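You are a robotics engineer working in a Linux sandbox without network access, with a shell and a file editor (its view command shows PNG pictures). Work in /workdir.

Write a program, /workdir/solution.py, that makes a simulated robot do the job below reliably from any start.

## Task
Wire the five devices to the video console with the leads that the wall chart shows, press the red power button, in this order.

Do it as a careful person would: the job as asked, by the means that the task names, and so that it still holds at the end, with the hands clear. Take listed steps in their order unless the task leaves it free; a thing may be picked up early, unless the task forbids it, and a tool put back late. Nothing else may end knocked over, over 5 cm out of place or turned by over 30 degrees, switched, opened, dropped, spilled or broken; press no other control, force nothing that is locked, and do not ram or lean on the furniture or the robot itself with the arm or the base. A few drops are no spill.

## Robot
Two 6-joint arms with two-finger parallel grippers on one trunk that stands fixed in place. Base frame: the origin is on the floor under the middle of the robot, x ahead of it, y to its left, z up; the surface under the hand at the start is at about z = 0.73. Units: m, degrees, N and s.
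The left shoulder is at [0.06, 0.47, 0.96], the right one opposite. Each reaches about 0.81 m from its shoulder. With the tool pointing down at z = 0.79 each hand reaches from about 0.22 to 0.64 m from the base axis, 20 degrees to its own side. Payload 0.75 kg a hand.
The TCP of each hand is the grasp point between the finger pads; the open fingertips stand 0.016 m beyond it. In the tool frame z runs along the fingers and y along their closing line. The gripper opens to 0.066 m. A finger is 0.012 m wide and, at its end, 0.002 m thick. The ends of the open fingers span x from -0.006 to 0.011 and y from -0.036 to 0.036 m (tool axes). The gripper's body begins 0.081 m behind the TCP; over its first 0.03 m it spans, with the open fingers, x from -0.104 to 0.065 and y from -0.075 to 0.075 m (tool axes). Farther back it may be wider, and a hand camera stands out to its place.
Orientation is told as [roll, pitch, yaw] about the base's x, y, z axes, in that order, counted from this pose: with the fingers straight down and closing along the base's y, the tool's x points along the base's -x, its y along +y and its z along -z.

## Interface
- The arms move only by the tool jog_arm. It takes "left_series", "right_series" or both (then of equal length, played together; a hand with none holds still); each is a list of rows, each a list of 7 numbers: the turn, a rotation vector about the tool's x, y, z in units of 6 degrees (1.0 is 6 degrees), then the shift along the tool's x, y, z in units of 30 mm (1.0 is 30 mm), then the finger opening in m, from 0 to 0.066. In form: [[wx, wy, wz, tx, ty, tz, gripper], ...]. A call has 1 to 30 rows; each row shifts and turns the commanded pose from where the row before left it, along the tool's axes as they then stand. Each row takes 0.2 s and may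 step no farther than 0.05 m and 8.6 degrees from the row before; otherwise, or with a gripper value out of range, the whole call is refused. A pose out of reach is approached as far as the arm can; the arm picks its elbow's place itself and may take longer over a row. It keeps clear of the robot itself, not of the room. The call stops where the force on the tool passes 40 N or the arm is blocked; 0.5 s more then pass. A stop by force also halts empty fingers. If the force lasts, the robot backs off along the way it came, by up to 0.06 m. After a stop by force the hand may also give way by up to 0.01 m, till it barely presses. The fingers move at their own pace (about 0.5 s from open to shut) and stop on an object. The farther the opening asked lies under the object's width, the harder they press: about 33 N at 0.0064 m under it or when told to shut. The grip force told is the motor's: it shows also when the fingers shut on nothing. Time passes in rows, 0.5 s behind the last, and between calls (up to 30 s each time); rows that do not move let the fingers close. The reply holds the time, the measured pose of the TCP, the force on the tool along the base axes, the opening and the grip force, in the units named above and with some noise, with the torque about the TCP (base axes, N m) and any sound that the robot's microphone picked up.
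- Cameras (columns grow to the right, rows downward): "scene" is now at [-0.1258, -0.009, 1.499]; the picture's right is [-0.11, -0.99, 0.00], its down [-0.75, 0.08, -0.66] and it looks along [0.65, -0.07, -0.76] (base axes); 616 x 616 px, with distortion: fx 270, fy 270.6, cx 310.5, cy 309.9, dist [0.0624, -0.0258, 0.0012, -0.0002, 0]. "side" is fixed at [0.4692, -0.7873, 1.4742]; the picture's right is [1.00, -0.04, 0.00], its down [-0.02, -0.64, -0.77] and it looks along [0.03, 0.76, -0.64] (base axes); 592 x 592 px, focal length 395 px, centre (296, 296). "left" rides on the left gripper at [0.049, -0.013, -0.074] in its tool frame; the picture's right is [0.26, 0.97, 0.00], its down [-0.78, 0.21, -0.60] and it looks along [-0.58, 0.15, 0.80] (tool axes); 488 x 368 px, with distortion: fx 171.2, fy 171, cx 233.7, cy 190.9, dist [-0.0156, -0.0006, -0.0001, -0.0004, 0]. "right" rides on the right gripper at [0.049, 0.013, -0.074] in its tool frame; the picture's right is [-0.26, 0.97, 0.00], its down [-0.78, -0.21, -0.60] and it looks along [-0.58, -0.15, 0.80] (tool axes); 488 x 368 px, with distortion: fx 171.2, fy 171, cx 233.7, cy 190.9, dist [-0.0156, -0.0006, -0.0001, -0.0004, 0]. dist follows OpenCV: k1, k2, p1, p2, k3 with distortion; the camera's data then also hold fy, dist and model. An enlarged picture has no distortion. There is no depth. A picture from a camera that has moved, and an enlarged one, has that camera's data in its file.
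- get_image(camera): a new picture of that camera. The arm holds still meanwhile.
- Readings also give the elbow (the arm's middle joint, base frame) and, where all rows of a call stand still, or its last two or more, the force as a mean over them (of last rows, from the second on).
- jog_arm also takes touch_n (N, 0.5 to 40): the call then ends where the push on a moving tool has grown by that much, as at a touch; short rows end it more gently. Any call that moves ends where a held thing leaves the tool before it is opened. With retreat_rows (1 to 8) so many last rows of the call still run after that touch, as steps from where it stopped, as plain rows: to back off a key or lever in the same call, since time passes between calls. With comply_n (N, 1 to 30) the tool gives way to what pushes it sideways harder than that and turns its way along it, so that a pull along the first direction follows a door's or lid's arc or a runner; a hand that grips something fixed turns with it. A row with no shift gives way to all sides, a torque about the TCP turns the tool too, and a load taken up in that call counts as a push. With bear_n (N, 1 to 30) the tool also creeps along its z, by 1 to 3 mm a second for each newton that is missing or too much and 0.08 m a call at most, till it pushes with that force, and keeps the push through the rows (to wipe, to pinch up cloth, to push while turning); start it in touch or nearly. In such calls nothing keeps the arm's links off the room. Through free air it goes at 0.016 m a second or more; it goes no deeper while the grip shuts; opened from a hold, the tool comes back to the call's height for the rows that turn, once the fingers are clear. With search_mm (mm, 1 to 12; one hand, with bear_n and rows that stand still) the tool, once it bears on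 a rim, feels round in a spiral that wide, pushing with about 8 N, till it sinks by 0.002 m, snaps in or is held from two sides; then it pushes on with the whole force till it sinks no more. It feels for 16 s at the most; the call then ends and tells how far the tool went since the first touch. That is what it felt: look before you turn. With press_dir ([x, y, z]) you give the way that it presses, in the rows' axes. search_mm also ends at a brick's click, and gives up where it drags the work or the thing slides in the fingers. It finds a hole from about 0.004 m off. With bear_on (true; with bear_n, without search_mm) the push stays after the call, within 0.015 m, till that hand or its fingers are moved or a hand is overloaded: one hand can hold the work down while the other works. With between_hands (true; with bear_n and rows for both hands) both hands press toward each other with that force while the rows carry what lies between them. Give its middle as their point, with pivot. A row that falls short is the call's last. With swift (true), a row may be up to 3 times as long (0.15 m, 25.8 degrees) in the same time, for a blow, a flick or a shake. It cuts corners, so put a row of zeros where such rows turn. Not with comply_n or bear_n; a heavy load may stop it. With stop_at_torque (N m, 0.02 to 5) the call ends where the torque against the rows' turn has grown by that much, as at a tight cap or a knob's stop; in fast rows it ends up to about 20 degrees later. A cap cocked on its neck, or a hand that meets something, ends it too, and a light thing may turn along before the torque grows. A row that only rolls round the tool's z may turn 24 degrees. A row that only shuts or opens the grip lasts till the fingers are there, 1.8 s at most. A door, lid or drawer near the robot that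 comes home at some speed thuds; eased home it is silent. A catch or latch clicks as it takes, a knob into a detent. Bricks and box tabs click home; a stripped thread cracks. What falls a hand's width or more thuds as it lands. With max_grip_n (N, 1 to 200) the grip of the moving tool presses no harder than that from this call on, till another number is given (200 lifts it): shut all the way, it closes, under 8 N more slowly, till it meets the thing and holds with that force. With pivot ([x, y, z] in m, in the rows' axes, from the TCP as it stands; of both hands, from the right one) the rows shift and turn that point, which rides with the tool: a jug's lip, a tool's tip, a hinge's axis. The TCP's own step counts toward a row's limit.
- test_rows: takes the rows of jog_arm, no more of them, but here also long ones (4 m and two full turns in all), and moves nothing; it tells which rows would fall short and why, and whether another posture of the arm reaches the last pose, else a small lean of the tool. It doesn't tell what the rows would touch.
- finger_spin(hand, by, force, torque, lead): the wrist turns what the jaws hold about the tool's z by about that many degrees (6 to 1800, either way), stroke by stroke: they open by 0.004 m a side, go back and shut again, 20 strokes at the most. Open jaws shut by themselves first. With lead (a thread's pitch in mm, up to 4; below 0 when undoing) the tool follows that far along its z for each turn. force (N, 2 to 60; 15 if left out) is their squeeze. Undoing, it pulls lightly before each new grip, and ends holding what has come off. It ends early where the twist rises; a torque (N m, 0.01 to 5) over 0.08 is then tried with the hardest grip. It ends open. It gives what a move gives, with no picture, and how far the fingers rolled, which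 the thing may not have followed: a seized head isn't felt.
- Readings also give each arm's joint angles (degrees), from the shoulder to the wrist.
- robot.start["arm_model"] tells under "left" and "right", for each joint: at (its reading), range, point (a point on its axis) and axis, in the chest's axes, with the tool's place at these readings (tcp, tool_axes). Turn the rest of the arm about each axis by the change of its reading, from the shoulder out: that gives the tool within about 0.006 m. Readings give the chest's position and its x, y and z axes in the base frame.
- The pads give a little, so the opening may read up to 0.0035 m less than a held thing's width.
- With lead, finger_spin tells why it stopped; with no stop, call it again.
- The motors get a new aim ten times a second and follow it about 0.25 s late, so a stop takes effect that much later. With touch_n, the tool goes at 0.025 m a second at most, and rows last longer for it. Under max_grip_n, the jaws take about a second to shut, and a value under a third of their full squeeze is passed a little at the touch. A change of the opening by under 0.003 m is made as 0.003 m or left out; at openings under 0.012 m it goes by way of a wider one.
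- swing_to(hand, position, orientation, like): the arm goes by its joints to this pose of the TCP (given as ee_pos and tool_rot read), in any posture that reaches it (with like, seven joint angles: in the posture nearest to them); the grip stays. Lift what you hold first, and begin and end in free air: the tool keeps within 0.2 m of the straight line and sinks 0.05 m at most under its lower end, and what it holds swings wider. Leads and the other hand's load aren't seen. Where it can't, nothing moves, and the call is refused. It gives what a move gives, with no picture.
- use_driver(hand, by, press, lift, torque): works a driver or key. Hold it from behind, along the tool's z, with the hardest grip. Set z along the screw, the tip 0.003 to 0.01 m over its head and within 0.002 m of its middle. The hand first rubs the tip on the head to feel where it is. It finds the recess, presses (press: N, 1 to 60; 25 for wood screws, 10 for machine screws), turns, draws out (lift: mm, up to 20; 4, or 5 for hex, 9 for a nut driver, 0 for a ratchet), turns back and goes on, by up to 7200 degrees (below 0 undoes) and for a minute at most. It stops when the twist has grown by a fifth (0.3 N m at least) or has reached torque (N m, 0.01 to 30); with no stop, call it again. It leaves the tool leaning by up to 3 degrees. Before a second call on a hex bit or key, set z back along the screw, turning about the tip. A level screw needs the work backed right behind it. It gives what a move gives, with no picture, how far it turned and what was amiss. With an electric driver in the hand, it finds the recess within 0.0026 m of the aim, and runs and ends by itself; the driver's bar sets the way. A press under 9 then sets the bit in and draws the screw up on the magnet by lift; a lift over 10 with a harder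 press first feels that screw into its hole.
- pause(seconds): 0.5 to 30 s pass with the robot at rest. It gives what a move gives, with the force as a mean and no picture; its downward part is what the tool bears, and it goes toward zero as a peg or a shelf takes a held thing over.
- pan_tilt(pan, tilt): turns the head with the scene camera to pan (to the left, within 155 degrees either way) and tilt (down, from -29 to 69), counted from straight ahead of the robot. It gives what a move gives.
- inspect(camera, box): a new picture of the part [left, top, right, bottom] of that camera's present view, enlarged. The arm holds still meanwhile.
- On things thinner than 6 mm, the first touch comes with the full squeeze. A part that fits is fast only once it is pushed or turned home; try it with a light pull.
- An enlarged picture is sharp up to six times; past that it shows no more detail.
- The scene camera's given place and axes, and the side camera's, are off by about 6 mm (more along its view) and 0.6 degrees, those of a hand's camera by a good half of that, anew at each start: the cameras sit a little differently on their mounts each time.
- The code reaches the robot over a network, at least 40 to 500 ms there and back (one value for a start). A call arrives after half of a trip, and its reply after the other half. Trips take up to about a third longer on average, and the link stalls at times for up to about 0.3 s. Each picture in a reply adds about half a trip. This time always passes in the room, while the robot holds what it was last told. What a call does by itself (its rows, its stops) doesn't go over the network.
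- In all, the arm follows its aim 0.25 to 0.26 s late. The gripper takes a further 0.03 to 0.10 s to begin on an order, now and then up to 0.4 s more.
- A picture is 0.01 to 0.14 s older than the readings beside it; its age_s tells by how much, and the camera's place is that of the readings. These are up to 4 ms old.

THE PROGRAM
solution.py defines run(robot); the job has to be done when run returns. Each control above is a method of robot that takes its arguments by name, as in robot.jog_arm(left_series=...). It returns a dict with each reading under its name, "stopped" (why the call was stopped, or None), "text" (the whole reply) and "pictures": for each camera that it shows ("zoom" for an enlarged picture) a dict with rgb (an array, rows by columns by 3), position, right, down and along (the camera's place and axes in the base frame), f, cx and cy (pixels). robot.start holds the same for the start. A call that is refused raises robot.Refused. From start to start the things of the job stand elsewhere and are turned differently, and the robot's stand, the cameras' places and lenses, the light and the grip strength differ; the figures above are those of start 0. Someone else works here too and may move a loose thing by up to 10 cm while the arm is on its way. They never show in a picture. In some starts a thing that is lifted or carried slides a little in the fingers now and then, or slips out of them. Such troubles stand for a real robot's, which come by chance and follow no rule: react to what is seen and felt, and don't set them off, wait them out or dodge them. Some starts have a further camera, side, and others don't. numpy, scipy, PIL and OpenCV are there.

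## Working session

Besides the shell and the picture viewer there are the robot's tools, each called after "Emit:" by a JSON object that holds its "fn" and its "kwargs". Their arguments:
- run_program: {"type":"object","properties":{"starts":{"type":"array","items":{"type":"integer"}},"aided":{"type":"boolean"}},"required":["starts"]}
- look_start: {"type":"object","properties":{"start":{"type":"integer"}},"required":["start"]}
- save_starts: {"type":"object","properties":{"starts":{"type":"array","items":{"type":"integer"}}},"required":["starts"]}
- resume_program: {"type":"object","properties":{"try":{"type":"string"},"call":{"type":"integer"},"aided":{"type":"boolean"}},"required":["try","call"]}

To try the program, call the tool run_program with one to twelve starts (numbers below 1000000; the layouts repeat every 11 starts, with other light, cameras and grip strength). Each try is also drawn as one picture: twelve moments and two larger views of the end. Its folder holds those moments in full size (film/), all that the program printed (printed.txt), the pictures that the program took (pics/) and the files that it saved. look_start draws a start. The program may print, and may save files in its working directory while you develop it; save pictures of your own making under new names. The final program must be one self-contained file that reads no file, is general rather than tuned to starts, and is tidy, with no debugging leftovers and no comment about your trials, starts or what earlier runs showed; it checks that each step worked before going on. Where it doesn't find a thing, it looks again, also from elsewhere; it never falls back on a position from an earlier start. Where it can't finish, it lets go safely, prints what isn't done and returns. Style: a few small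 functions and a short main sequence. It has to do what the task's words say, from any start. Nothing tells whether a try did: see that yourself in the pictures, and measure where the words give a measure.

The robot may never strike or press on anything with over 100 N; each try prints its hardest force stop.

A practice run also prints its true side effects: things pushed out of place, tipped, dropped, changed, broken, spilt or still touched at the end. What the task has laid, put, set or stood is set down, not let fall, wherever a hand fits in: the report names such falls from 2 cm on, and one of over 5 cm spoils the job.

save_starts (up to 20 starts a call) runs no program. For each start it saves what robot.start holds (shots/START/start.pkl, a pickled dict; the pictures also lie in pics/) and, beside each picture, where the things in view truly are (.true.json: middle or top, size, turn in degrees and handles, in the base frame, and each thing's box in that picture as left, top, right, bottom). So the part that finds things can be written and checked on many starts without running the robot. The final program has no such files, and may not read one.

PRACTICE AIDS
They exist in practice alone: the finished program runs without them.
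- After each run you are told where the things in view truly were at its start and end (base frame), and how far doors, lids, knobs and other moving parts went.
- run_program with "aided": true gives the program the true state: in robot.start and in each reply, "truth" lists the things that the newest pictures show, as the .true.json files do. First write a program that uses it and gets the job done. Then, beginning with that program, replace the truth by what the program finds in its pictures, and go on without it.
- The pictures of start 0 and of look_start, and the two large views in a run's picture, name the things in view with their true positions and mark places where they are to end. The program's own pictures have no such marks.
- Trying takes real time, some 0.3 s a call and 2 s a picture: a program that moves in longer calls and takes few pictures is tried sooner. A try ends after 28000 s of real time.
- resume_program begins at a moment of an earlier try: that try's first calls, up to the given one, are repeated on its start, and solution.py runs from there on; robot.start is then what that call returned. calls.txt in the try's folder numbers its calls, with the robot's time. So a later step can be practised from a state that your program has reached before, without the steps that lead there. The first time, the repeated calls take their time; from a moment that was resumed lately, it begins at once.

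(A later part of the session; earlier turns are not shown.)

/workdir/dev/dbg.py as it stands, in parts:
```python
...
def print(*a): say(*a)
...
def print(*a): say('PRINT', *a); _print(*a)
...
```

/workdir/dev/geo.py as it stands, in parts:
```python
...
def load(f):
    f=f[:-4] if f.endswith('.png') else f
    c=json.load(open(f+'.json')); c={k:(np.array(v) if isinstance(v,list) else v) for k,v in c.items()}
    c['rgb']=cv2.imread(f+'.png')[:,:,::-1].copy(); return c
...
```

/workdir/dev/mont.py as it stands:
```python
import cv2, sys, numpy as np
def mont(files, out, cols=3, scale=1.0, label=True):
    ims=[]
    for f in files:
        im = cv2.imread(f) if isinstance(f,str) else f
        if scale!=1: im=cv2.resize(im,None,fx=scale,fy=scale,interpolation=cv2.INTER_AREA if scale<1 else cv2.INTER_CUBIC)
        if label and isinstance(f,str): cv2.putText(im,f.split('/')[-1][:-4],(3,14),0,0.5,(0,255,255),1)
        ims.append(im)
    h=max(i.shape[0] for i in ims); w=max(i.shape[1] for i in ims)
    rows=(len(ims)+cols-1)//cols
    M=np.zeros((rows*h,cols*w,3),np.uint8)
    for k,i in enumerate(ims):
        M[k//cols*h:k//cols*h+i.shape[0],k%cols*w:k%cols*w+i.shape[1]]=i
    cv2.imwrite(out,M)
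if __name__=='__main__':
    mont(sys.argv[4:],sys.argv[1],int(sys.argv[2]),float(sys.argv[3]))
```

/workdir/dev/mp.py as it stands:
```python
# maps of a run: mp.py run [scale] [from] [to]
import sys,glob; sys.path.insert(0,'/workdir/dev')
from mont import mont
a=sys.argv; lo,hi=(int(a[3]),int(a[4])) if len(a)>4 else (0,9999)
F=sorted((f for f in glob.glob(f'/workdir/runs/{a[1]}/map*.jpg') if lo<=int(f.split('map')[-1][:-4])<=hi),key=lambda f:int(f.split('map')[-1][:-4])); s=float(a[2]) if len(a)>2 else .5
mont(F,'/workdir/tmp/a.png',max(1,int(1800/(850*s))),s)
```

Emit:
{"fn": "run_program", "kwargs": {"starts": [12,14,15,16,17,20,21]}}

```text
start 12: the program ran to its end; ended at 1618 s after 715 calls; force stops 0; side effects: none; picture: runs/015_start12/film.png
truly, at the start (base frame, m): yellow lead middle [0.323, -0.09, 0.732]; yellow plug middle [0.422, -0.006, 0.736], turned -66.0 degrees; yellow plug middle [0.452, -0.072, 0.736], turned -66.0 degrees; red lead middle [0.301, 0.128, 0.734]; red plug middle [0.385, 0.228, 0.736], turned -56.0 degrees; red plug middle [0.425, 0.167, 0.736], turned -56.0 degrees; green lead middle [0.335, 0.144, 0.733]; green plug middle [0.466, 0.112, 0.736], turned -120.0 degrees; green plug middle [0.426, 0.05, 0.736], turned -115.0 degrees; blue lead middle [0.311, -0.323, 0.732]; blue plug middle [0.435, -0.29, 0.735], turned -83.0 degrees; blue plug middle [0.436, -0.362, 0.735], turned -95.0 degrees; white lead middle [0.316, -0.229, 0.732]; white plug middle [0.421, -0.153, 0.735], turned -68.0 degrees; white plug middle [0.447, -0.22, 0.735], turned -70.0 degrees; red power button middle [0.591, -0.063, 0.789], slid to -0.0 (shut 0.0, open 0.003)
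truly, at the end (base frame, m): yellow lead middle [0.42, 0.144, 0.741]; yellow plug middle [0.511, 0.051, 0.758], turned -89.0 degrees; yellow plug middle [0.51, 0.262, 0.759], turned -89.0 degrees; red lead middle [0.427, 0.082, 0.741]; red plug middle [0.512, 0.13, 0.736], turned -13.0 degrees; red plug middle [0.51, 0.095, 0.758], turned -90.0 degrees; green lead middle [0.453, -0.028, 0.746]; green plug middle [0.513, -0.148, 0.758], turned -90.0 degrees; green plug middle [0.513, -0.037, 0.758], turned -90.0 degrees; blue lead middle [0.399, -0.115, 0.744]; blue plug middle [0.51, 0.007, 0.758], turned -90.0 degrees; blue plug middle [0.51, -0.237, 0.758], turned -91.0 degrees; white lead middle [0.4, -0.204, 0.741]; white plug middle [0.51, -0.081, 0.757], turned -90.0 degrees; white plug middle [0.51, -0.329, 0.758], turned -93.0 degrees; red power button middle [0.591, -0.063, 0.789], slid to -0.0 (shut 0.0, open 0.003)
truly, parts that move: red power button slides from 0 (shut) to 3 (open) mm: -0 at the start, -0 to -0 on the way, -0 at the end
A step went wrong: the green plug was not gripped.
A step went wrong: the green plug was not gripped.
A step went wrong: the green plug was not gripped.
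A step went wrong: the green plug was not gripped.
A step went wrong: the green plug has shifted in the fingers.
Not done: the wiring and the power button, because no loose plug was found within reach.

start 14: the program ran to its end; ended at 933 s after 446 calls; force stops 0; side effects: none; picture: runs/015_start14/film.png
truly, at the start (base frame, m): yellow lead middle [0.346, -0.007, 0.733]; yellow plug middle [0.476, -0.004, 0.736], turned -106.0 degrees; yellow plug middle [0.459, -0.073, 0.736], turned -106.0 degrees; red lead middle [0.345, 0.219, 0.732]; red plug middle [0.47, 0.255, 0.735], turned -90.0 degrees; red plug middle [0.47, 0.183, 0.735], turned -90.0 degrees; green lead middle [0.271, 0.055, 0.733]; green plug middle [0.393, 0.108, 0.736], turned -83.0 degrees; green plug middle [0.401, 0.036, 0.737], turned -83.0 degrees; blue lead middle [0.269, -0.266, 0.732]; blue plug middle [0.399, -0.26, 0.735], turned -104.0 degrees; blue plug middle [0.383, -0.33, 0.735], turned -104.0 degrees; white lead middle [0.308, -0.153, 0.732]; white plug middle [0.436, -0.133, 0.735], turned -97.0 degrees; white plug middle [0.427, -0.204, 0.735], turned -97.0 degrees; red power button middle [0.591, -0.063, 0.789], slid to -0.0 (shut 0.0, open 0.003)
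truly, at the end (base frame, m): yellow lead middle [0.395, 0.154, 0.746]; yellow plug middle [0.511, 0.262, 0.758], turned -90.0 degrees; yellow plug middle [0.51, 0.051, 0.759], turned -89.0 degrees; red lead middle [0.387, 0.137, 0.742]; red plug middle [0.51, 0.175, 0.758], turned -90.0 degrees; red plug middle [0.51, 0.095, 0.758], turned -90.0 degrees; green lead middle [0.387, -0.096, 0.742]; green plug middle [0.513, -0.037, 0.758], turned -90.0 degrees; green plug middle [0.513, -0.148, 0.758], turned -90.0 degrees; blue lead middle [0.399, -0.116, 0.746]; blue plug middle [0.511, 0.007, 0.758], turned -90.0 degrees; blue plug middle [0.511, -0.237, 0.758], turned -90.0 degrees; white lead middle [0.4, -0.204, 0.742]; white plug middle [0.51, -0.081, 0.758], turned -90.0 degrees; white plug middle [0.51, -0.329, 0.758], turned -91.0 degrees; red power button middle [0.591, -0.063, 0.789], slid to -0.0 (shut 0.0, open 0.003)
truly, parts that move: red power button slides from 0 (shut) to 3 (open) mm: -0 at the start, -0 to 1.5 on the way, -0 at the end
The five devices are wired and the console is on.

start 15: the program ran to its end; ended at 2714 s after 1111 calls; force stops 1, the hardest at 40 N; side effects: none; picture: runs/015_start15/film.png
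truly, at the start (base frame, m): yellow lead middle [0.343, -0.051, 0.732]; yellow plug middle [0.453, 0.019, 0.736], turned -74.0 degrees; yellow plug middle [0.474, -0.05, 0.736], turned -74.0 degrees; red lead middle [0.317, 0.175, 0.735]; red plug middle [0.411, 0.269, 0.735], turned -60.0 degrees; red plug middle [0.441, 0.202, 0.736], turned -60.0 degrees; green lead middle [0.323, 0.149, 0.733]; green plug middle [0.458, 0.141, 0.736], turned -109.0 degrees; green plug middle [0.43, 0.074, 0.736], turned -105.0 degrees; blue lead middle [0.326, -0.341, 0.732]; blue plug middle [0.447, -0.293, 0.735], turned -85.0 degrees; blue plug middle [0.454, -0.365, 0.735], turned -85.0 degrees; white lead middle [0.309, -0.161, 0.732]; white plug middle [0.436, -0.132, 0.735], turned -93.0 degrees; white plug middle [0.432, -0.204, 0.735], turned -93.0 degrees; red power button middle [0.591, -0.063, 0.789], slid to -0.0 (shut 0.0, open 0.003)
truly, at the end (base frame, m): yellow lead middle [0.425, 0.086, 0.743]; yellow plug middle [0.462, 0.009, 0.736], turned 148.0 degrees; yellow plug middle [0.434, 0.24, 0.736], turned -43.0 degrees; red lead middle [0.406, 0.069, 0.746]; red plug middle [0.418, 0.054, 0.735], turned -65.0 degrees; red plug middle [0.505, 0.171, 0.758], turned 103.0 degrees; green lead middle [0.407, -0.044, 0.745]; green plug middle [0.513, -0.037, 0.758], turned -89.0 degrees; green plug middle [0.513, -0.148, 0.758], turned -90.0 degrees; blue lead middle [0.412, -0.08, 0.747]; blue plug middle [0.509, 0.008, 0.759], turned -94.0 degrees; blue plug middle [0.51, -0.235, 0.758], turned -96.0 degrees; white lead middle [0.44, -0.177, 0.743]; white plug middle [0.511, 0.001, 0.744], turned 4.0 degrees; white plug middle [0.51, -0.329, 0.758], turned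 -92.0 degrees; red power button middle [0.591, -0.063, 0.789], slid to -0.0 (shut 0.0, open 0.003)
truly, parts that move: red power button slides from 0 (shut) to 3 (open) mm: -0 at the start, -0 to -0 on the way, -0 at the end
A step went wrong: the red plug has shifted in the fingers.
A step went wrong: the red plug is no longer where it lay.
A step went wrong: the yellow plug was not gripped.
A step went wrong: the yellow plug has shifted in the fingers.
A step went wrong: the yellow plug was not gripped.
A step went wrong: the yellow plug was not gripped.
A step went wrong: the green plug was not gripped.
A step went wrong: the green plug was not gripped.
A step went wrong: the red plug was not gripped.
A step went wrong: the red plug was not gripped.
A step went wrong: the yellow plug was not gripped.
A step went wrong: the yellow plug was not gripped.
A step went wrong: the yellow plug was not gripped.
A step went wrong: the yellow plug was not gripped.
A step went wrong: the green plug was not gripped.
A step went wrong: the green plug was not gripped.
A step went wrong: the red plug is no longer where it lay.
A step went wrong: the red plug is no longer where it lay.
A step went wrong: the blue plug is no longer where it lay.
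A step went wrong: the red plug is no longer where it lay.
A step went wrong: the yellow plug has shifted in the fingers.
A step went wrong: the yellow plug has shifted in the fingers.
A step went wrong: the red plug is no longer where it lay.
A step went wrong: the red plug was not gripped.
Not done: the wiring and the power button, because too many tries went wrong.

start 16: the program ran to its end; ended at 1336 s after 546 calls; force stops 0; side effects: none; picture: runs/015_start16/film.png
truly, at the start (base frame, m): yellow lead middle [0.315, 0.082, 0.732]; yellow plug middle [0.444, 0.069, 0.736], turned -113.0 degrees; yellow plug middle [0.417, 0.001, 0.736], turned -112.0 degrees; red lead middle [0.35, 0.217, 0.732]; red plug middle [0.434, 0.322, 0.735], turned -53.0 degrees; red plug middle [0.468, 0.26, 0.735], turned -56.0 degrees; green lead middle [0.321, 0.137, 0.736]; green plug middle [0.433, 0.182, 0.736], turned -85.0 degrees; green plug middle [0.459, 0.136, 0.736], turned -81.0 degrees; blue lead middle [0.269, -0.285, 0.732]; blue plug middle [0.371, -0.205, 0.735], turned -68.0 degrees; blue plug middle [0.398, -0.271, 0.735], turned -68.0 degrees; white lead middle [0.278, -0.093, 0.732]; white plug middle [0.405, -0.064, 0.735], turned -93.0 degrees; white plug middle [0.401, -0.136, 0.735], turned -93.0 degrees; red power button middle [0.591, -0.013, 0.789], slid to -0.0 (shut 0.0, open 0.003)
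truly, at the end (base frame, m): yellow lead middle [0.395, 0.203, 0.744]; yellow plug middle [0.511, 0.312, 0.759], turned -89.0 degrees; yellow plug middle [0.51, 0.101, 0.757], turned -89.0 degrees; red lead middle [0.387, 0.185, 0.742]; red plug middle [0.51, 0.225, 0.758], turned -90.0 degrees; red plug middle [0.51, 0.145, 0.758], turned -90.0 degrees; green lead middle [0.387, -0.047, 0.744]; green plug middle [0.513, 0.013, 0.758], turned -89.0 degrees; green plug middle [0.513, -0.098, 0.758], turned -90.0 degrees; blue lead middle [0.4, -0.065, 0.743]; blue plug middle [0.51, 0.057, 0.758], turned -90.0 degrees; blue plug middle [0.51, -0.187, 0.758], turned -90.0 degrees; white lead middle [0.401, -0.156, 0.743]; white plug middle [0.511, -0.031, 0.758], turned -90.0 degrees; white plug middle [0.511, -0.28, 0.758], turned -90.0 degrees; red power button middle [0.591, -0.013, 0.789], slid to -0.0 (shut 0.0, open 0.003)
truly, parts that move: red power button slides from 0 (shut) to 3 (open) mm: -0 at the start, -0 to 3 on the way, -0 at the end
The five devices are wired and the console is on.

start 17: the program ran to its end; ended at 1183 s after 446 calls; force stops 0; side effects: none; picture: runs/015_start17/film.png
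truly, at the start (base frame, m): yellow lead middle [0.305, -0.047, 0.732]; yellow plug middle [0.431, -0.017, 0.736], turned -93.0 degrees; yellow plug middle [0.428, -0.089, 0.736], turned -93.0 degrees; red lead middle [0.301, 0.196, 0.732]; red plug middle [0.417, 0.256, 0.735], turned -79.0 degrees; red plug middle [0.431, 0.185, 0.735], turned -79.0 degrees; green lead middle [0.293, 0.071, 0.732]; green plug middle [0.411, 0.132, 0.736], turned -78.0 degrees; green plug middle [0.426, 0.062, 0.736], turned -78.0 degrees; blue lead middle [0.324, -0.273, 0.733]; blue plug middle [0.457, -0.287, 0.735], turned -108.0 degrees; blue plug middle [0.423, -0.35, 0.735], turned -111.0 degrees; white lead middle [0.291, -0.208, 0.733]; white plug middle [0.402, -0.14, 0.735], turned -73.0 degrees; white plug middle [0.422, -0.211, 0.735], turned -78.0 degrees; red power button middle [0.591, -0.063, 0.789], slid to -0.0 (shut 0.0, open 0.003)
truly, at the end (base frame, m): yellow lead middle [0.394, 0.157, 0.745]; yellow plug middle [0.51, 0.262, 0.758], turned -90.0 degrees; yellow plug middle [0.511, 0.051, 0.758], turned -90.0 degrees; red lead middle [0.387, 0.14, 0.741]; red plug middle [0.51, 0.175, 0.757], turned -90.0 degrees; red plug middle [0.51, 0.095, 0.758], turned -90.0 degrees; green lead middle [0.388, -0.084, 0.741]; green plug middle [0.513, -0.037, 0.758], turned -90.0 degrees; green plug middle [0.513, -0.148, 0.758], turned -90.0 degrees; blue lead middle [0.405, -0.132, 0.745]; blue plug middle [0.51, 0.007, 0.758], turned -90.0 degrees; blue plug middle [0.51, -0.237, 0.758], turned -90.0 degrees; white lead middle [0.404, -0.189, 0.746]; white plug middle [0.51, -0.081, 0.758], turned -90.0 degrees; white plug middle [0.511, -0.33, 0.758],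 turned -90.0 degrees; red power button middle [0.591, -0.063, 0.789], slid to -0.0 (shut 0.0, open 0.003)
truly, parts that move: red power button slides from 0 (shut) to 3 (open) mm: -0 at the start, -0 to 2.7 on the way, -0 at the end
The five devices are wired and the console is on.

start 20: the program ran to its end; ended at 916 s after 412 calls; force stops 0; side effects: none; picture: runs/015_start20/film.png
truly, at the start (base frame, m): yellow lead middle [0.335, -0.047, 0.732]; yellow plug middle [0.461, -0.015, 0.736], turned -92.0 degrees; yellow plug middle [0.458, -0.087, 0.736], turned -92.0 degrees; red lead middle [0.286, 0.259, 0.733]; red plug middle [0.416, 0.276, 0.735], turned -95.0 degrees; red plug middle [0.403, 0.204, 0.735], turned -98.0 degrees; green lead middle [0.32, 0.158, 0.732]; green plug middle [0.448, 0.121, 0.736], turned -118.0 degrees; green plug middle [0.408, 0.06, 0.736], turned -125.0 degrees; blue lead middle [0.27, -0.296, 0.734]; blue plug middle [0.399, -0.282, 0.736], turned -98.0 degrees; blue plug middle [0.388, -0.352, 0.735], turned -102.0 degrees; white lead middle [0.319, -0.239, 0.732]; white plug middle [0.407, -0.142, 0.735], turned -58.0 degrees; white plug middle [0.445, -0.203, 0.735], turned -59.0 degrees; red power button middle [0.591, -0.063, 0.789], slid to -0.0 (shut 0.0, open 0.003)
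truly, at the end (base frame, m): yellow lead middle [0.395, 0.157, 0.745]; yellow plug middle [0.51, 0.262, 0.758], turned -90.0 degrees; yellow plug middle [0.511, 0.051, 0.758], turned -90.0 degrees; red lead middle [0.387, 0.14, 0.742]; red plug middle [0.51, 0.175, 0.758], turned -90.0 degrees; red plug middle [0.51, 0.095, 0.758], turned -90.0 degrees; green lead middle [0.387, -0.095, 0.742]; green plug middle [0.513, -0.037, 0.758], turned -90.0 degrees; green plug middle [0.513, -0.148, 0.758], turned -90.0 degrees; blue lead middle [0.399, -0.116, 0.746]; blue plug middle [0.51, 0.007, 0.758], turned -90.0 degrees; blue plug middle [0.511, -0.237, 0.758], turned -90.0 degrees; white lead middle [0.401, -0.204, 0.742]; white plug middle [0.51, -0.081, 0.758], turned -90.0 degrees; white plug middle [0.511, -0.33, 0.758], turned -90.0 degrees; red power button middle [0.591, -0.063, 0.789], slid to -0.0 (shut 0.0, open 0.003)
truly, parts that move: red power button slides from 0 (shut) to 3 (open) mm: -0 at the start, -0 to 3 on the way, -0 at the end
The five devices are wired and the console is on.

start 21: the program ran to its end; ended at 944 s after 432 calls; force stops 0; side effects: none; picture: runs/015_start21/film.png
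truly, at the start (base frame, m): yellow lead middle [0.349, -0.092, 0.732]; yellow plug middle [0.427, 0.011, 0.736], turned -55.0 degrees; yellow plug middle [0.472, -0.046, 0.736], turned -52.0 degrees; red lead middle [0.356, 0.281, 0.732]; red plug middle [0.479, 0.322, 0.735], turned -88.0 degrees; red plug middle [0.482, 0.25, 0.735], turned -88.0 degrees; green lead middle [0.304, 0.104, 0.732]; green plug middle [0.426, 0.154, 0.736], turned -83.0 degrees; green plug middle [0.435, 0.083, 0.736], turned -83.0 degrees; blue lead middle [0.292, -0.265, 0.732]; blue plug middle [0.422, -0.254, 0.735], turned -101.0 degrees; blue plug middle [0.408, -0.324, 0.735], turned -101.0 degrees; white lead middle [0.277, -0.15, 0.734]; white plug middle [0.413, -0.118, 0.736], turned -93.0 degrees; white plug middle [0.388, -0.201, 0.735], turned -93.0 degrees; red power button middle [0.591, -0.063, 0.789], slid to -0.0 (shut 0.0, open 0.003)
truly, at the end (base frame, m): yellow lead middle [0.395, 0.157, 0.746]; yellow plug middle [0.51, 0.262, 0.759], turned -90.0 degrees; yellow plug middle [0.511, 0.051, 0.759], turned -90.0 degrees; red lead middle [0.387, 0.141, 0.743]; red plug middle [0.51, 0.175, 0.759], turned -90.0 degrees; red plug middle [0.51, 0.095, 0.758], turned -90.0 degrees; green lead middle [0.387, -0.09, 0.742]; green plug middle [0.513, -0.037, 0.758], turned -90.0 degrees; green plug middle [0.512, -0.148, 0.758], turned -90.0 degrees; blue lead middle [0.399, -0.115, 0.746]; blue plug middle [0.51, 0.007, 0.758], turned -90.0 degrees; blue plug middle [0.51, -0.237, 0.758], turned -91.0 degrees; white lead middle [0.401, -0.205, 0.742]; white plug middle [0.51, -0.081, 0.758], turned -90.0 degrees; white plug middle [0.51, -0.33, 0.758], turned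 -90.0 degrees; red power button middle [0.591, -0.063, 0.789], slid to -0.0 (shut 0.0, open 0.003)
truly, parts that move: red power button slides from 0 (shut) to 3 (open) mm: -0 at the start, -0 to 3 on the way, -0 at the end
The five devices are wired and the console is on.
```

```bash
cd /workdir; python3 dev/sm.py 015 12 -p | cut -c1-170 | head -64; python3 dev/mp.py 015_start12 0.5 0 620
```

```text
## 015_start12
      plan 9.7 Gr(6) Yl(2) Yr(-2) Wl Bl(-19) Wr Gr Br Gl(6) Gl Rr Rl Yl Yr Bl | r>g
 24 gd l (-87,38,-25) b16 t30 relay s92 w10.6 ->[-85,55,12]
      plan 9.6 Gr(6) Yl(2) Yr(-3) Wl Bl(-19) Wr Br Gr Gl(-6) Rr Rl Yl Yr Gl Bl | r>g
 42 gd l (-79,51,-2) b16 t30 relay s98 w10.4 ->[-85,55,12]
      plan 9.9 Gr(6) Yl(2) Yr(-3) Wl Bl(-19) Wr Br Gr Gl(-6) Rr Rl Yl Yr Gl Bl | r>g
 60 gd l (-84,49,-6) b16 t30 relay s100 w10.6 ->[-85,55,12]
      plan 10.4 Gr(6) Yl(2) Yr(-3) Wl Bl(-18) Wr Gr Gl(-6) Rr Rl Br Yl Yr Gl Bl | r>g
 78 gd l (-83,50,-6) b16 t30 relay s96 w10.4 ->[-85,55,12]
      plan 10.9 Gr(6) Yl(2) Yr(-3) Wl Bl(-18) Wr Gr Gl(-6) Rr Rl Br Yl Yr Gl Bl | r>g
 96 gd l (-83,55,-2) b16 t30 relay s100 w10.4 ->[-85,55,12]
      plan 11.4 Gr(6) Yl(2) Yr(-3) Wl Bl(-18) Wr Gr Gl(-6) Rr Rl Br Yl Yr Gl Bl | r>g
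114 gd l (-84,52,-4) b16 t30 relay s98 w10.6 ->[-85,55,12]
      plan 7.9 Yl(2) Yr(-3) Wl Bl(-18) Wr Br Gr Gl(-6) Rr Rl Yl Yr Gl Bl | r>g
132 yd l (-89,-7,24) b16 t30 relay s97 w10.6 ->[-85,15,12]
      plan 6.9 Yr(-3) Wl Bl(-18) Wr Br Gr Gl(-6) Rr Rl Yl Yr Gl Bl | r>g
150 yc r (-58,-73,23) b16 t30 relay s98 w10.4 ->[-85,-36,-12]
      plan 6.5 Wl Bl(-18) Wr Br Gr Gl(-6) Rr Rl Yl Yr Gl Bl | r>g
168 wc r (-87,-155,20) b16 t30 s99 w14.8 s59 |15N:6 SNAP|20N:11
      plan 6.5 Bl(-18) Wr Br Gr Gl(-6) Rr Rl Yl Yr Gl Bl | r>g
196 bc r (-74,-296,6) b16 t30 relay s79 w18.8 ->[-85,-183,12]
      plan 5.3 Wr Br Gr Gl(-6) Rr Rl Yl Yr Gl Bl | r>g b>w
214 wd r (-59,-227,-4) b16 t30 s100 w14.8 s81 |15N:5 SNAP|20N:9
      plan 4.8 Br Gr Gl(-6) Rr Rl Yl Yr Gl Bl | r>g b>w
242 bd r (-73,-372,-15) b16 t30 s79 w18.8 s86 |15N:6 SNAP|20N:9
      plan 4.7 Gr Gl(-6) Rr Rl Yl Yr Gl Bl | r>g b>w
270 gd r (-82,51,-2) b16 t30 s93 w0.0 !the green plug was not gripped.
      plan 9.3 Gr(5) Gr Gl(-6) Rr Rl Yl Yr Gl Bl | r>g b>w
284 gd l (-82,47,-7) b13 t30 relay s96 w10.6 ->[-85,49,12]
      plan 4.6 Gr Gl(-6) Rr Rl Yl Yr Gl Bl | r>g b>w
302 gd r (-81,42,-7) b16 t30 s98 w0.0 !the green plug was not gripped.
      plan 9.7 Gr Gl(-6) Rr Rl Yl Yr Gl Bl | r>g b>w
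316 gd l (-83,36,-12) b13 t30 relay s99 w10.6 ->[-130,38,0]
      plan 4.7 Gr Gl(-6) Rr Rl Yl Yr Gl Bl | r>g b>w
334 gd r (-126,32,-10) b16 t30 s100 w0.0 !the green plug was not gripped.
      plan 4.7 Gr Gl(-6) Rr Rl Yl Yr Gl Bl | r>g b>w
348 gd r (-126,32,-12) b13 t30 s100 w0.0 !the green plug was not gripped.
      plan 4.7 Gr Gl(-6) Rr Rl Yl Yr Gl Bl | r>g b>w
362 gc l (-46,99,-30) b16 t30 relay s99 w10.6 ->[-100,-80,-12]
      plan 5.3 Rr Rl Gr Gl(-7) Yl Yr Gl Bl | r>g g>y b>w
380 rc l (-116,181,62) b16 t30 s99 w18.8 s91 |15N:6 SNAP|20N:10
      plan 4.7 Rl Gr Gl(-7) Yl Yr Gl Bl | r>g g>y b>w
408 rd l (-137,204,42) b16 t30 s96 w18.8 s89 |15N:6 SNAP|20N:11
      plan 4.0 Gr Gl(-7) Yl Yr Gl Bl | r>g g>y b>w
436 gd r (-112,-80,-60) b16 t30 s97 w10.2 s73 |24N:6 !stopped in row 8 (right hand): the held thing left the tool; the comma|24N:25 s11 !the green plug has shifted in the
      plan 3.7 Gl(-7) Gr Yl Yr Gl Bl | r>g g>y g>w b>w
472 gc r (-108,16,-10) b16 t30 relay s100 w10.4 ->[-85,-69,12]
      plan 12.2 Gr Yl Yr Gl Bl | r>y r>g g>y g>w b>w
490 gd r (-25,-220,-58) b22 t30 s91 w10.6 s76 |20N:12 SNAP|24N:16
      plan 11.5 Yl Yr Gl Bl | r>y r>g g>y g>w b>w
519 yd l (-82,5,8) b50 t30 s84 w3.4 ->[-160,-45,12] HEARD HEARD: POP HEARD HEARD: POP
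      plan 3.2 Rr Rl Yl Yr Gl Bl | r>y r>g y>g g>w b>w
537 rc l (-71,32,18) b16 t30 s97 w18.8 s77 |15N:5 SNAP|20N:10
      plan 6.8 Rl Yl Yr Gl Bl | r>g g>y g>w b>w
565 yd l (-112,-38,12) b16 t30 s98 w10.4 s77 |15N:7 SNAP|20N:11
      plan 11.4 Yr(-1) Rl(29) Gl(2) Yr Gl Rl Bl | r>y r>g y>g g>w b>w
594 yc l (-153,30,-92) b16 t30 relay s100[1 -1 -0 -0 9 6] w10.6 ->[-100,-11,-24]
      plan 8.1 Rl(18) Gl(-5) Gl Yr Rl Bl | r>y r>g g>w b>w
612 gc l (-227,138,-156) b16 t30 relay noloc s98 w10.6 ->[-85,-46,0]
      plan 1.5 Rl Gl Yr Bl | r>y r>g y>g g>w b>w
632 gc r (-82,-49,-0) b16 t30 s88[0 0 2 -0 -11 3] w10.4 s83[0 -0 2 0 6 0] |15N:12 SNAP|20N:16
      plan 0.5 Rl Yr Bl | r>g y>g g>w b>w
660 yc l (-78,-3,-65) b16 t30 s92[-0 -1 0 -0 6 5] w10.6 s77 |10N:6 SNAP|15N:10
      plan 0.8 Rl Bl | y>r g>r g>w b>w
```

View /workdir/tmp/a.png

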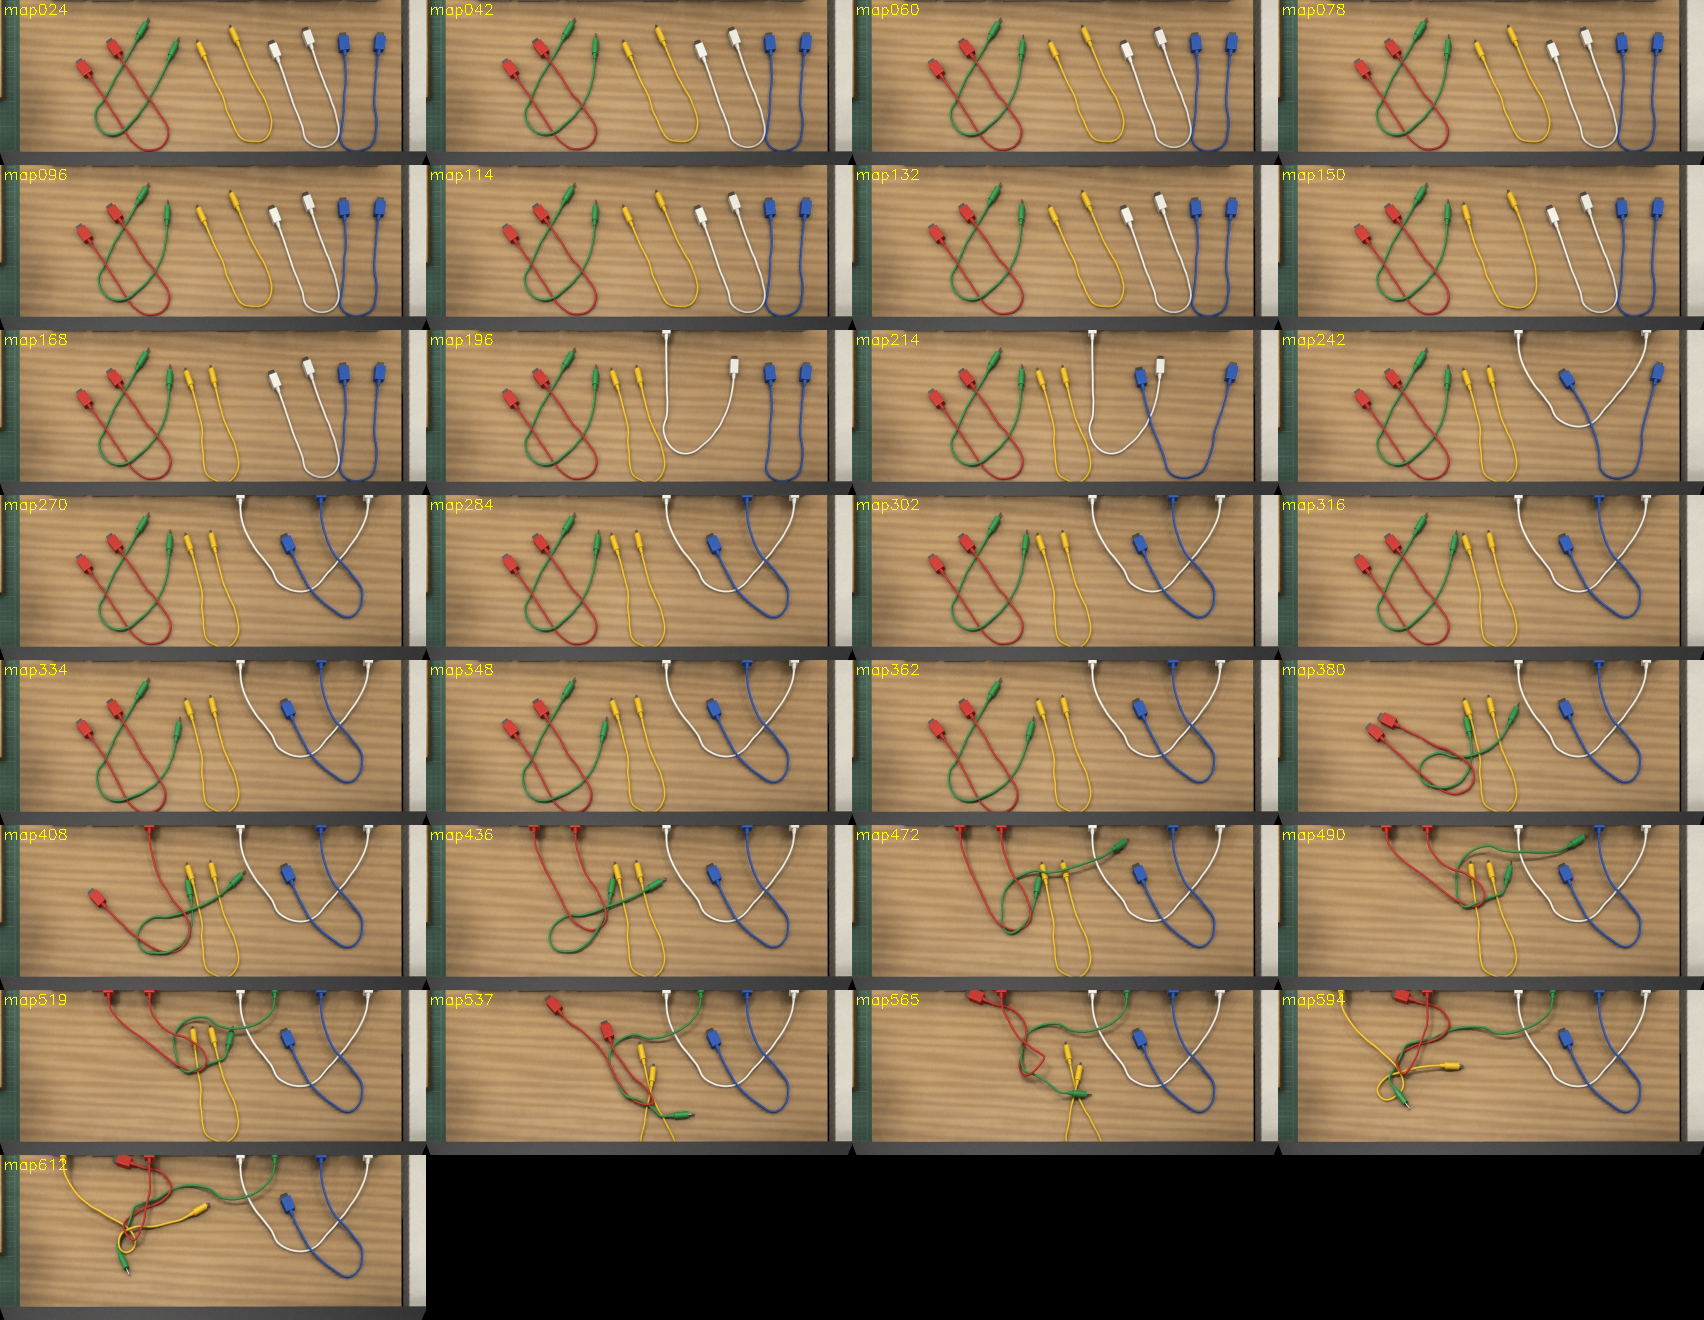

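```bash
cd /workdir; grep -E "shut 0.0" runs/015_start1[25]/log.txt | cut -c6-130; python3 - <<'E'
import pickle,glob,re,numpy as np
t=pickle.load(open('/workdir/runs/015_start12/tape.pkl','rb'))['calls']
for n in range(335,343):
    c=t[n-1]; r=c[2]
    if c[0]=='jog_arm': print(n,len(c[1].get('right_series',[])),np.round(np.array(r['right_ee_pos'])*1e3),r['right_joint angles'],r['right_force'],[m[-110:] for m in re.findall(r'[^\n]*(?:short|reach)[^\n]*',r['text'])])
E
sed -n '/^\[334\] =====/,/^\[348\] seated/p' runs/015_start12/log.txt | cut -c1-150 | head -5; python3 dev/sm.py 015 15 -p | cut -c1-170 | head -44; python3 dev/mp.py 015_start15 0.5 0 520
```

```text
015_start12/log.txt:[278]   shut 0.0 z 31.5 [-1.70 -3.00  0.80] [ 63  71  34 -30  67  78]
015_start12/log.txt:[310]   shut 0.0 z 32.8 [-1.70 -2.30 -0.40] [ 63  70  34 -30  70  82]
015_start12/log.txt:[342]   shut 0.0 z 29.8 [-1.50 -4.70  1.40] [ 66  64  46 -32  68  92]
015_start12/log.txt:[356]   shut 0.0 z 28.4 [-2.20 -4.10  1.60] [ 66  65  44 -32  70  93]
015_start15/log.txt:[406]   shut 0.0 z 30.1 [-1.50  3.70  1.60] [ 59  71  34 -28  54  50]
015_start15/log.txt:[533]   shut 0.0 z 35.1 [ 1.30 -1.40  0.80] [ 57  71  34 -34  80 100]
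015_start15/log.txt:[547]   shut 0.0 z 38.2 [ 0.00 -0.40  0.70] [ 57  71  34 -34  80 100]
015_start15/log.txt:[561]   shut 0.0 z 34.5 [-0.60  2.10  0.60] [ 58  60  58 -43  73 111]
015_start15/log.txt:[575]   shut 0.0 z 35.8 [-1.20  1.30  1.20] [ 57  60  58 -42  72 111]
015_start15/log.txt:[589]   shut 0.0 z 41.1 [-2.30  3.30  0.60] [51 63 43 -5 59  7]
015_start15/log.txt:[603]   shut 0.0 z 39.6 [-2.80  3.50  1.60] [51 64 41 -6 59  7]
015_start15/log.txt:[617]   shut 0.0 z 42.2 [-1.70  2.40  2.10] [ 50  42  88 -34  48  91]
015_start15/log.txt:[631]   shut 0.0 z 43.0 [-0.60  2.10  1.30] [ 50  42  88 -35  48  92]
015_start15/log.txt:[673]   shut 0.0 z 46.9 [-2.40  5.90  0.40] [ 57  71  31 -34  81  98]
015_start15/log.txt:[687]   shut 0.0 z 46.7 [-2.50  3.70 -0.30] [ 57  71  32 -34  81  98]
015_start15/log.txt:[701]   shut 0.0 z 37.9 [-0.80  3.20  0.40] [ 57  59  59 -42  72 110]
015_start15/log.txt:[715]   shut 0.0 z 37.1 [-2.00  2.50  0.20] [ 57  59  59 -43  72 111]
015_start15/log.txt:[1077]   shut 0.0 z 64.4 [ 1.10 -1.30  0.50] [ 46  50  67  -6  89 175]
335 21 [384.  28. 811.] [66.4, 56.5, 0.0, 51.4, -31.6, 69.5, 90.0] [0.7, 0.3, 1.6] []
338 5 [384.  27. 795.] [66.4, 58.1, 0.0, 51.3, -31.9, 68.7, 91.4] [-1.0, -4.0, 1.0] []
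339 8 [383.  32. 774.] [66.7, 61.8, 0.0, 48.1, -31.8, 68.6, 91.7] [-2.3, -4.2, 0.0] []
340 4 [382.  34. 768.] [66.7, 62.7, 0.0, 47.2, -31.2, 68.7, 91.4] [-1.2, -1.3, 1.2] []
341 9 [383.  32. 755.] [66.4, 64.2, 0.0, 46.7, -31.1, 68.2, 91.5] [-1.5, -4.7, 1.4] []
342 4 [385.  33. 758.] [66.4, 64.1, 0.0, 46.5, -31.5, 68.0, 91.8] [-0.2, -1.7, 1.3] []
[334] ===== green desk microphone right [-125.73   32.45  -10.50] 0.016 -30.0 0.0 True
[336]   locate r True [-146   31   86] moved [-0.19  0.12 -0.02] [-0.04 -0.07  0.03] share 0.85
[337]   plug [-1.19 -0.43 -0.75  0.01 -0.57 -0.36] 1.0 w 23.0
[342]   shut 0.0 z 29.8 [-1.50 -4.70  1.40] [ 66  64  46 -32  68  92]
[342] PRINT A step went wrong: the green plug was not gripped.
## 015_start15
      plan 9.2 Wl Bl(-18) Wr Yr(-3) Gr(-7) Gl(7) Gr Gl(-7) Rr Rl Yl Yr Br Gl Bl | r>g
 24 wc r (-71,-140,-2) b16 t30 s99 w14.8 s68 |15N:4 SNAP|20N:10
      plan 10.1 Bl(-18) Wr Yr(-3) Gr(-7) Gl(7) Gr Gl(-7) Rr Rl Yl Yr Br Gl Bl | r>g w>y
 52 bc r (-61,-299,2) b16 t30 relay s79 w19.0 ->[-85,-175,0]
      plan 9.1 Wr Yr(-3) Gr(-7) Gl(7) Gr Gl(-7) Rr Rl Yl Yr Br Gl Bl | r>g b>w w>y
 70 wd r (-76,-213,-6) b16 t30 s99 w14.8 s77 |10N:4 SNAP|15N:8
      plan 7.2 Yr(-3) Gr(-7) Gl(7) Gr Gl(-7) Rr Rl Yl Yr Br Gl Bl | r>g b>w
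 97 yc r (-36,-53,16) b16 t30 relay s98 w10.6 ->[-85,-32,0]
      plan 6.1 Gr(-7) Gl(7) Gr Gl(-7) Rr Rl Yl Yr Br Gl Bl | r>g b>w
115 gd l (-82,63,-14) b16 t30 relay s100 w10.6 ->[-85,-68,0]
      plan 4.5 Gl(7) Gr Gl(-7) Rr Rl Yl Yr Br Gl Bl | r>g g>y b>w
133 gc l (-31,135,-8) b16 t30 relay s98 w10.3 ->[-85,79,24]
      plan 4.3 Gr Gl(-7) Rr Rl Yl Yr Br Gl Bl | r>g g>y b>w
151 gd r (-92,-66,-34) b16 t30 s87 w10.3 s82 |15N:12 SNAP|20N:16
      plan 9.5 Gl(-7) Yl(9) Rl(28) Br Rr Yr Yl Rl Gl Bl | r>y r>g g>y g>w b>w
179 gc l (-42,82,2) b16 t30 relay s100 w10.6 ->[-85,-68,0]
      plan 6.1 Rl(34) Rr(30) Yl(14) Yr Br Gl Rr Yl Rl Bl | r>y r>g g>y g>w b>w
197 rd l (-175,139,71) b16 t30 relay s100 w19.0 ->[-85,294,24]
      plan 6.1 Rr Rl Gl(-7) Yl(21) Br Yr Yl Gl Bl | g>y b>w
215 rc l (-87,281,62) b16 t30 s88[-3 1 1 -7 6 1] w19.0 s100[0 0 3 0 -8 0] !the red plug has shifted in the fingers.
      plan 8.9 Rr(15) Yl(11) Yr Yl Rr Br Gl(-5) Rl Gl Bl | r>y g>y g>w b>w
235 rc l (-60,94,-18) b13 t30 relay s100[-2 -1 -0 -2 15 2] w19.0 ->[-85,148,0]
      plan 11.2 Rl(28) Rr(18) Yl(14) Yr Br Gl(-5) Rr Gl Bl Yl Rl | r>y g>y g>w b>w
253 rd l (-144,200,80) b16 t30 relay s35[8 -0 0 0 -0 0] !the red plug is no longer where it lay.
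      plan 10.9 Rl(28) Rr(18) Yl(14) Yr Br Gl(-5) Rr Gl Bl Yl Rl | r>y g>y g>w b>w
260 rd l (-144,200,79) b13 t30 relay s35[7 -0 0 0 -0 1] w9.9 ->[-85,286,24]
      plan 7.0 Rr Br Rl Yl(20) Yr Gl(-5) Yl Gl Bl | g>y g>w b>w
278 rc l (-60,254,46) b16 t30 s100[-4 0 4 -41 1 -1] w9.9 ->[-70,244,0]
      plan 4.2 Rr Br Rl Yl(20) Yr Yl Gl Bl | r>g g>y g>w b>w
296 rc l (-76,262,57) b16 t30 s68[-11 7 17 1 -14 9] w19.0 s95 |15N:5 SNAP|20N:10
      plan 5.4 Rl Yl(20) Yr(1) Yl Yr Br Gl Bl | r>g g>y g>w b>w
324 rd l (-85,168,76) b16 t30 s100 w19.0 s97 |15N:5 SNAP|20N:10
      plan 4.0 Yl(20) Yr Yl Gl Br Bl | r>g g>y g>w b>w
352 yd l (-75,3,6) b16 t30 relay s88 w10.3 ->[-85,209,24]
      plan 11.0 Br Yr Gl(1) Yl Gl Bl | r>g y>r g>y g>w b>w
370 bd r (-54,-373,-18) b16 t30 s80 w19.0 s94 |15N:6 SNAP|20N:9
      plan 10.8 Yr Gl(1) Yl Gl Bl | r>g y>r g>y g>w b>w
398 yc l (-40,-76,-17) b16 t30 s97 w0.0 !the yellow plug was not gripped.
      plan 10.6 Yr Gl(1) Yl Gl Bl | r>g y>r g>y g>w b>w
412 yc r (-37,-72,-16) b13 t30 relay s100 w10.6 ->[-85,-68,-24]
      plan 11.1 Yr Gl(1) Yl Gl Bl | r>g y>r g>y g>w b>w
430 yc l (-65,-80,-16) b16 t30 s95 w10.3 s82 |28N:11 s86[-6 -0 -2 -0 4 -0] |28N:13 s91[-6 0 -2 -0 4 -0] |28N:8 s21 !the yellow plug has shifted in the fingers.
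      plan 10.2 Gl(-1) Gl Bl Yr Yl | r>g y>r g>y g>w b>w
```

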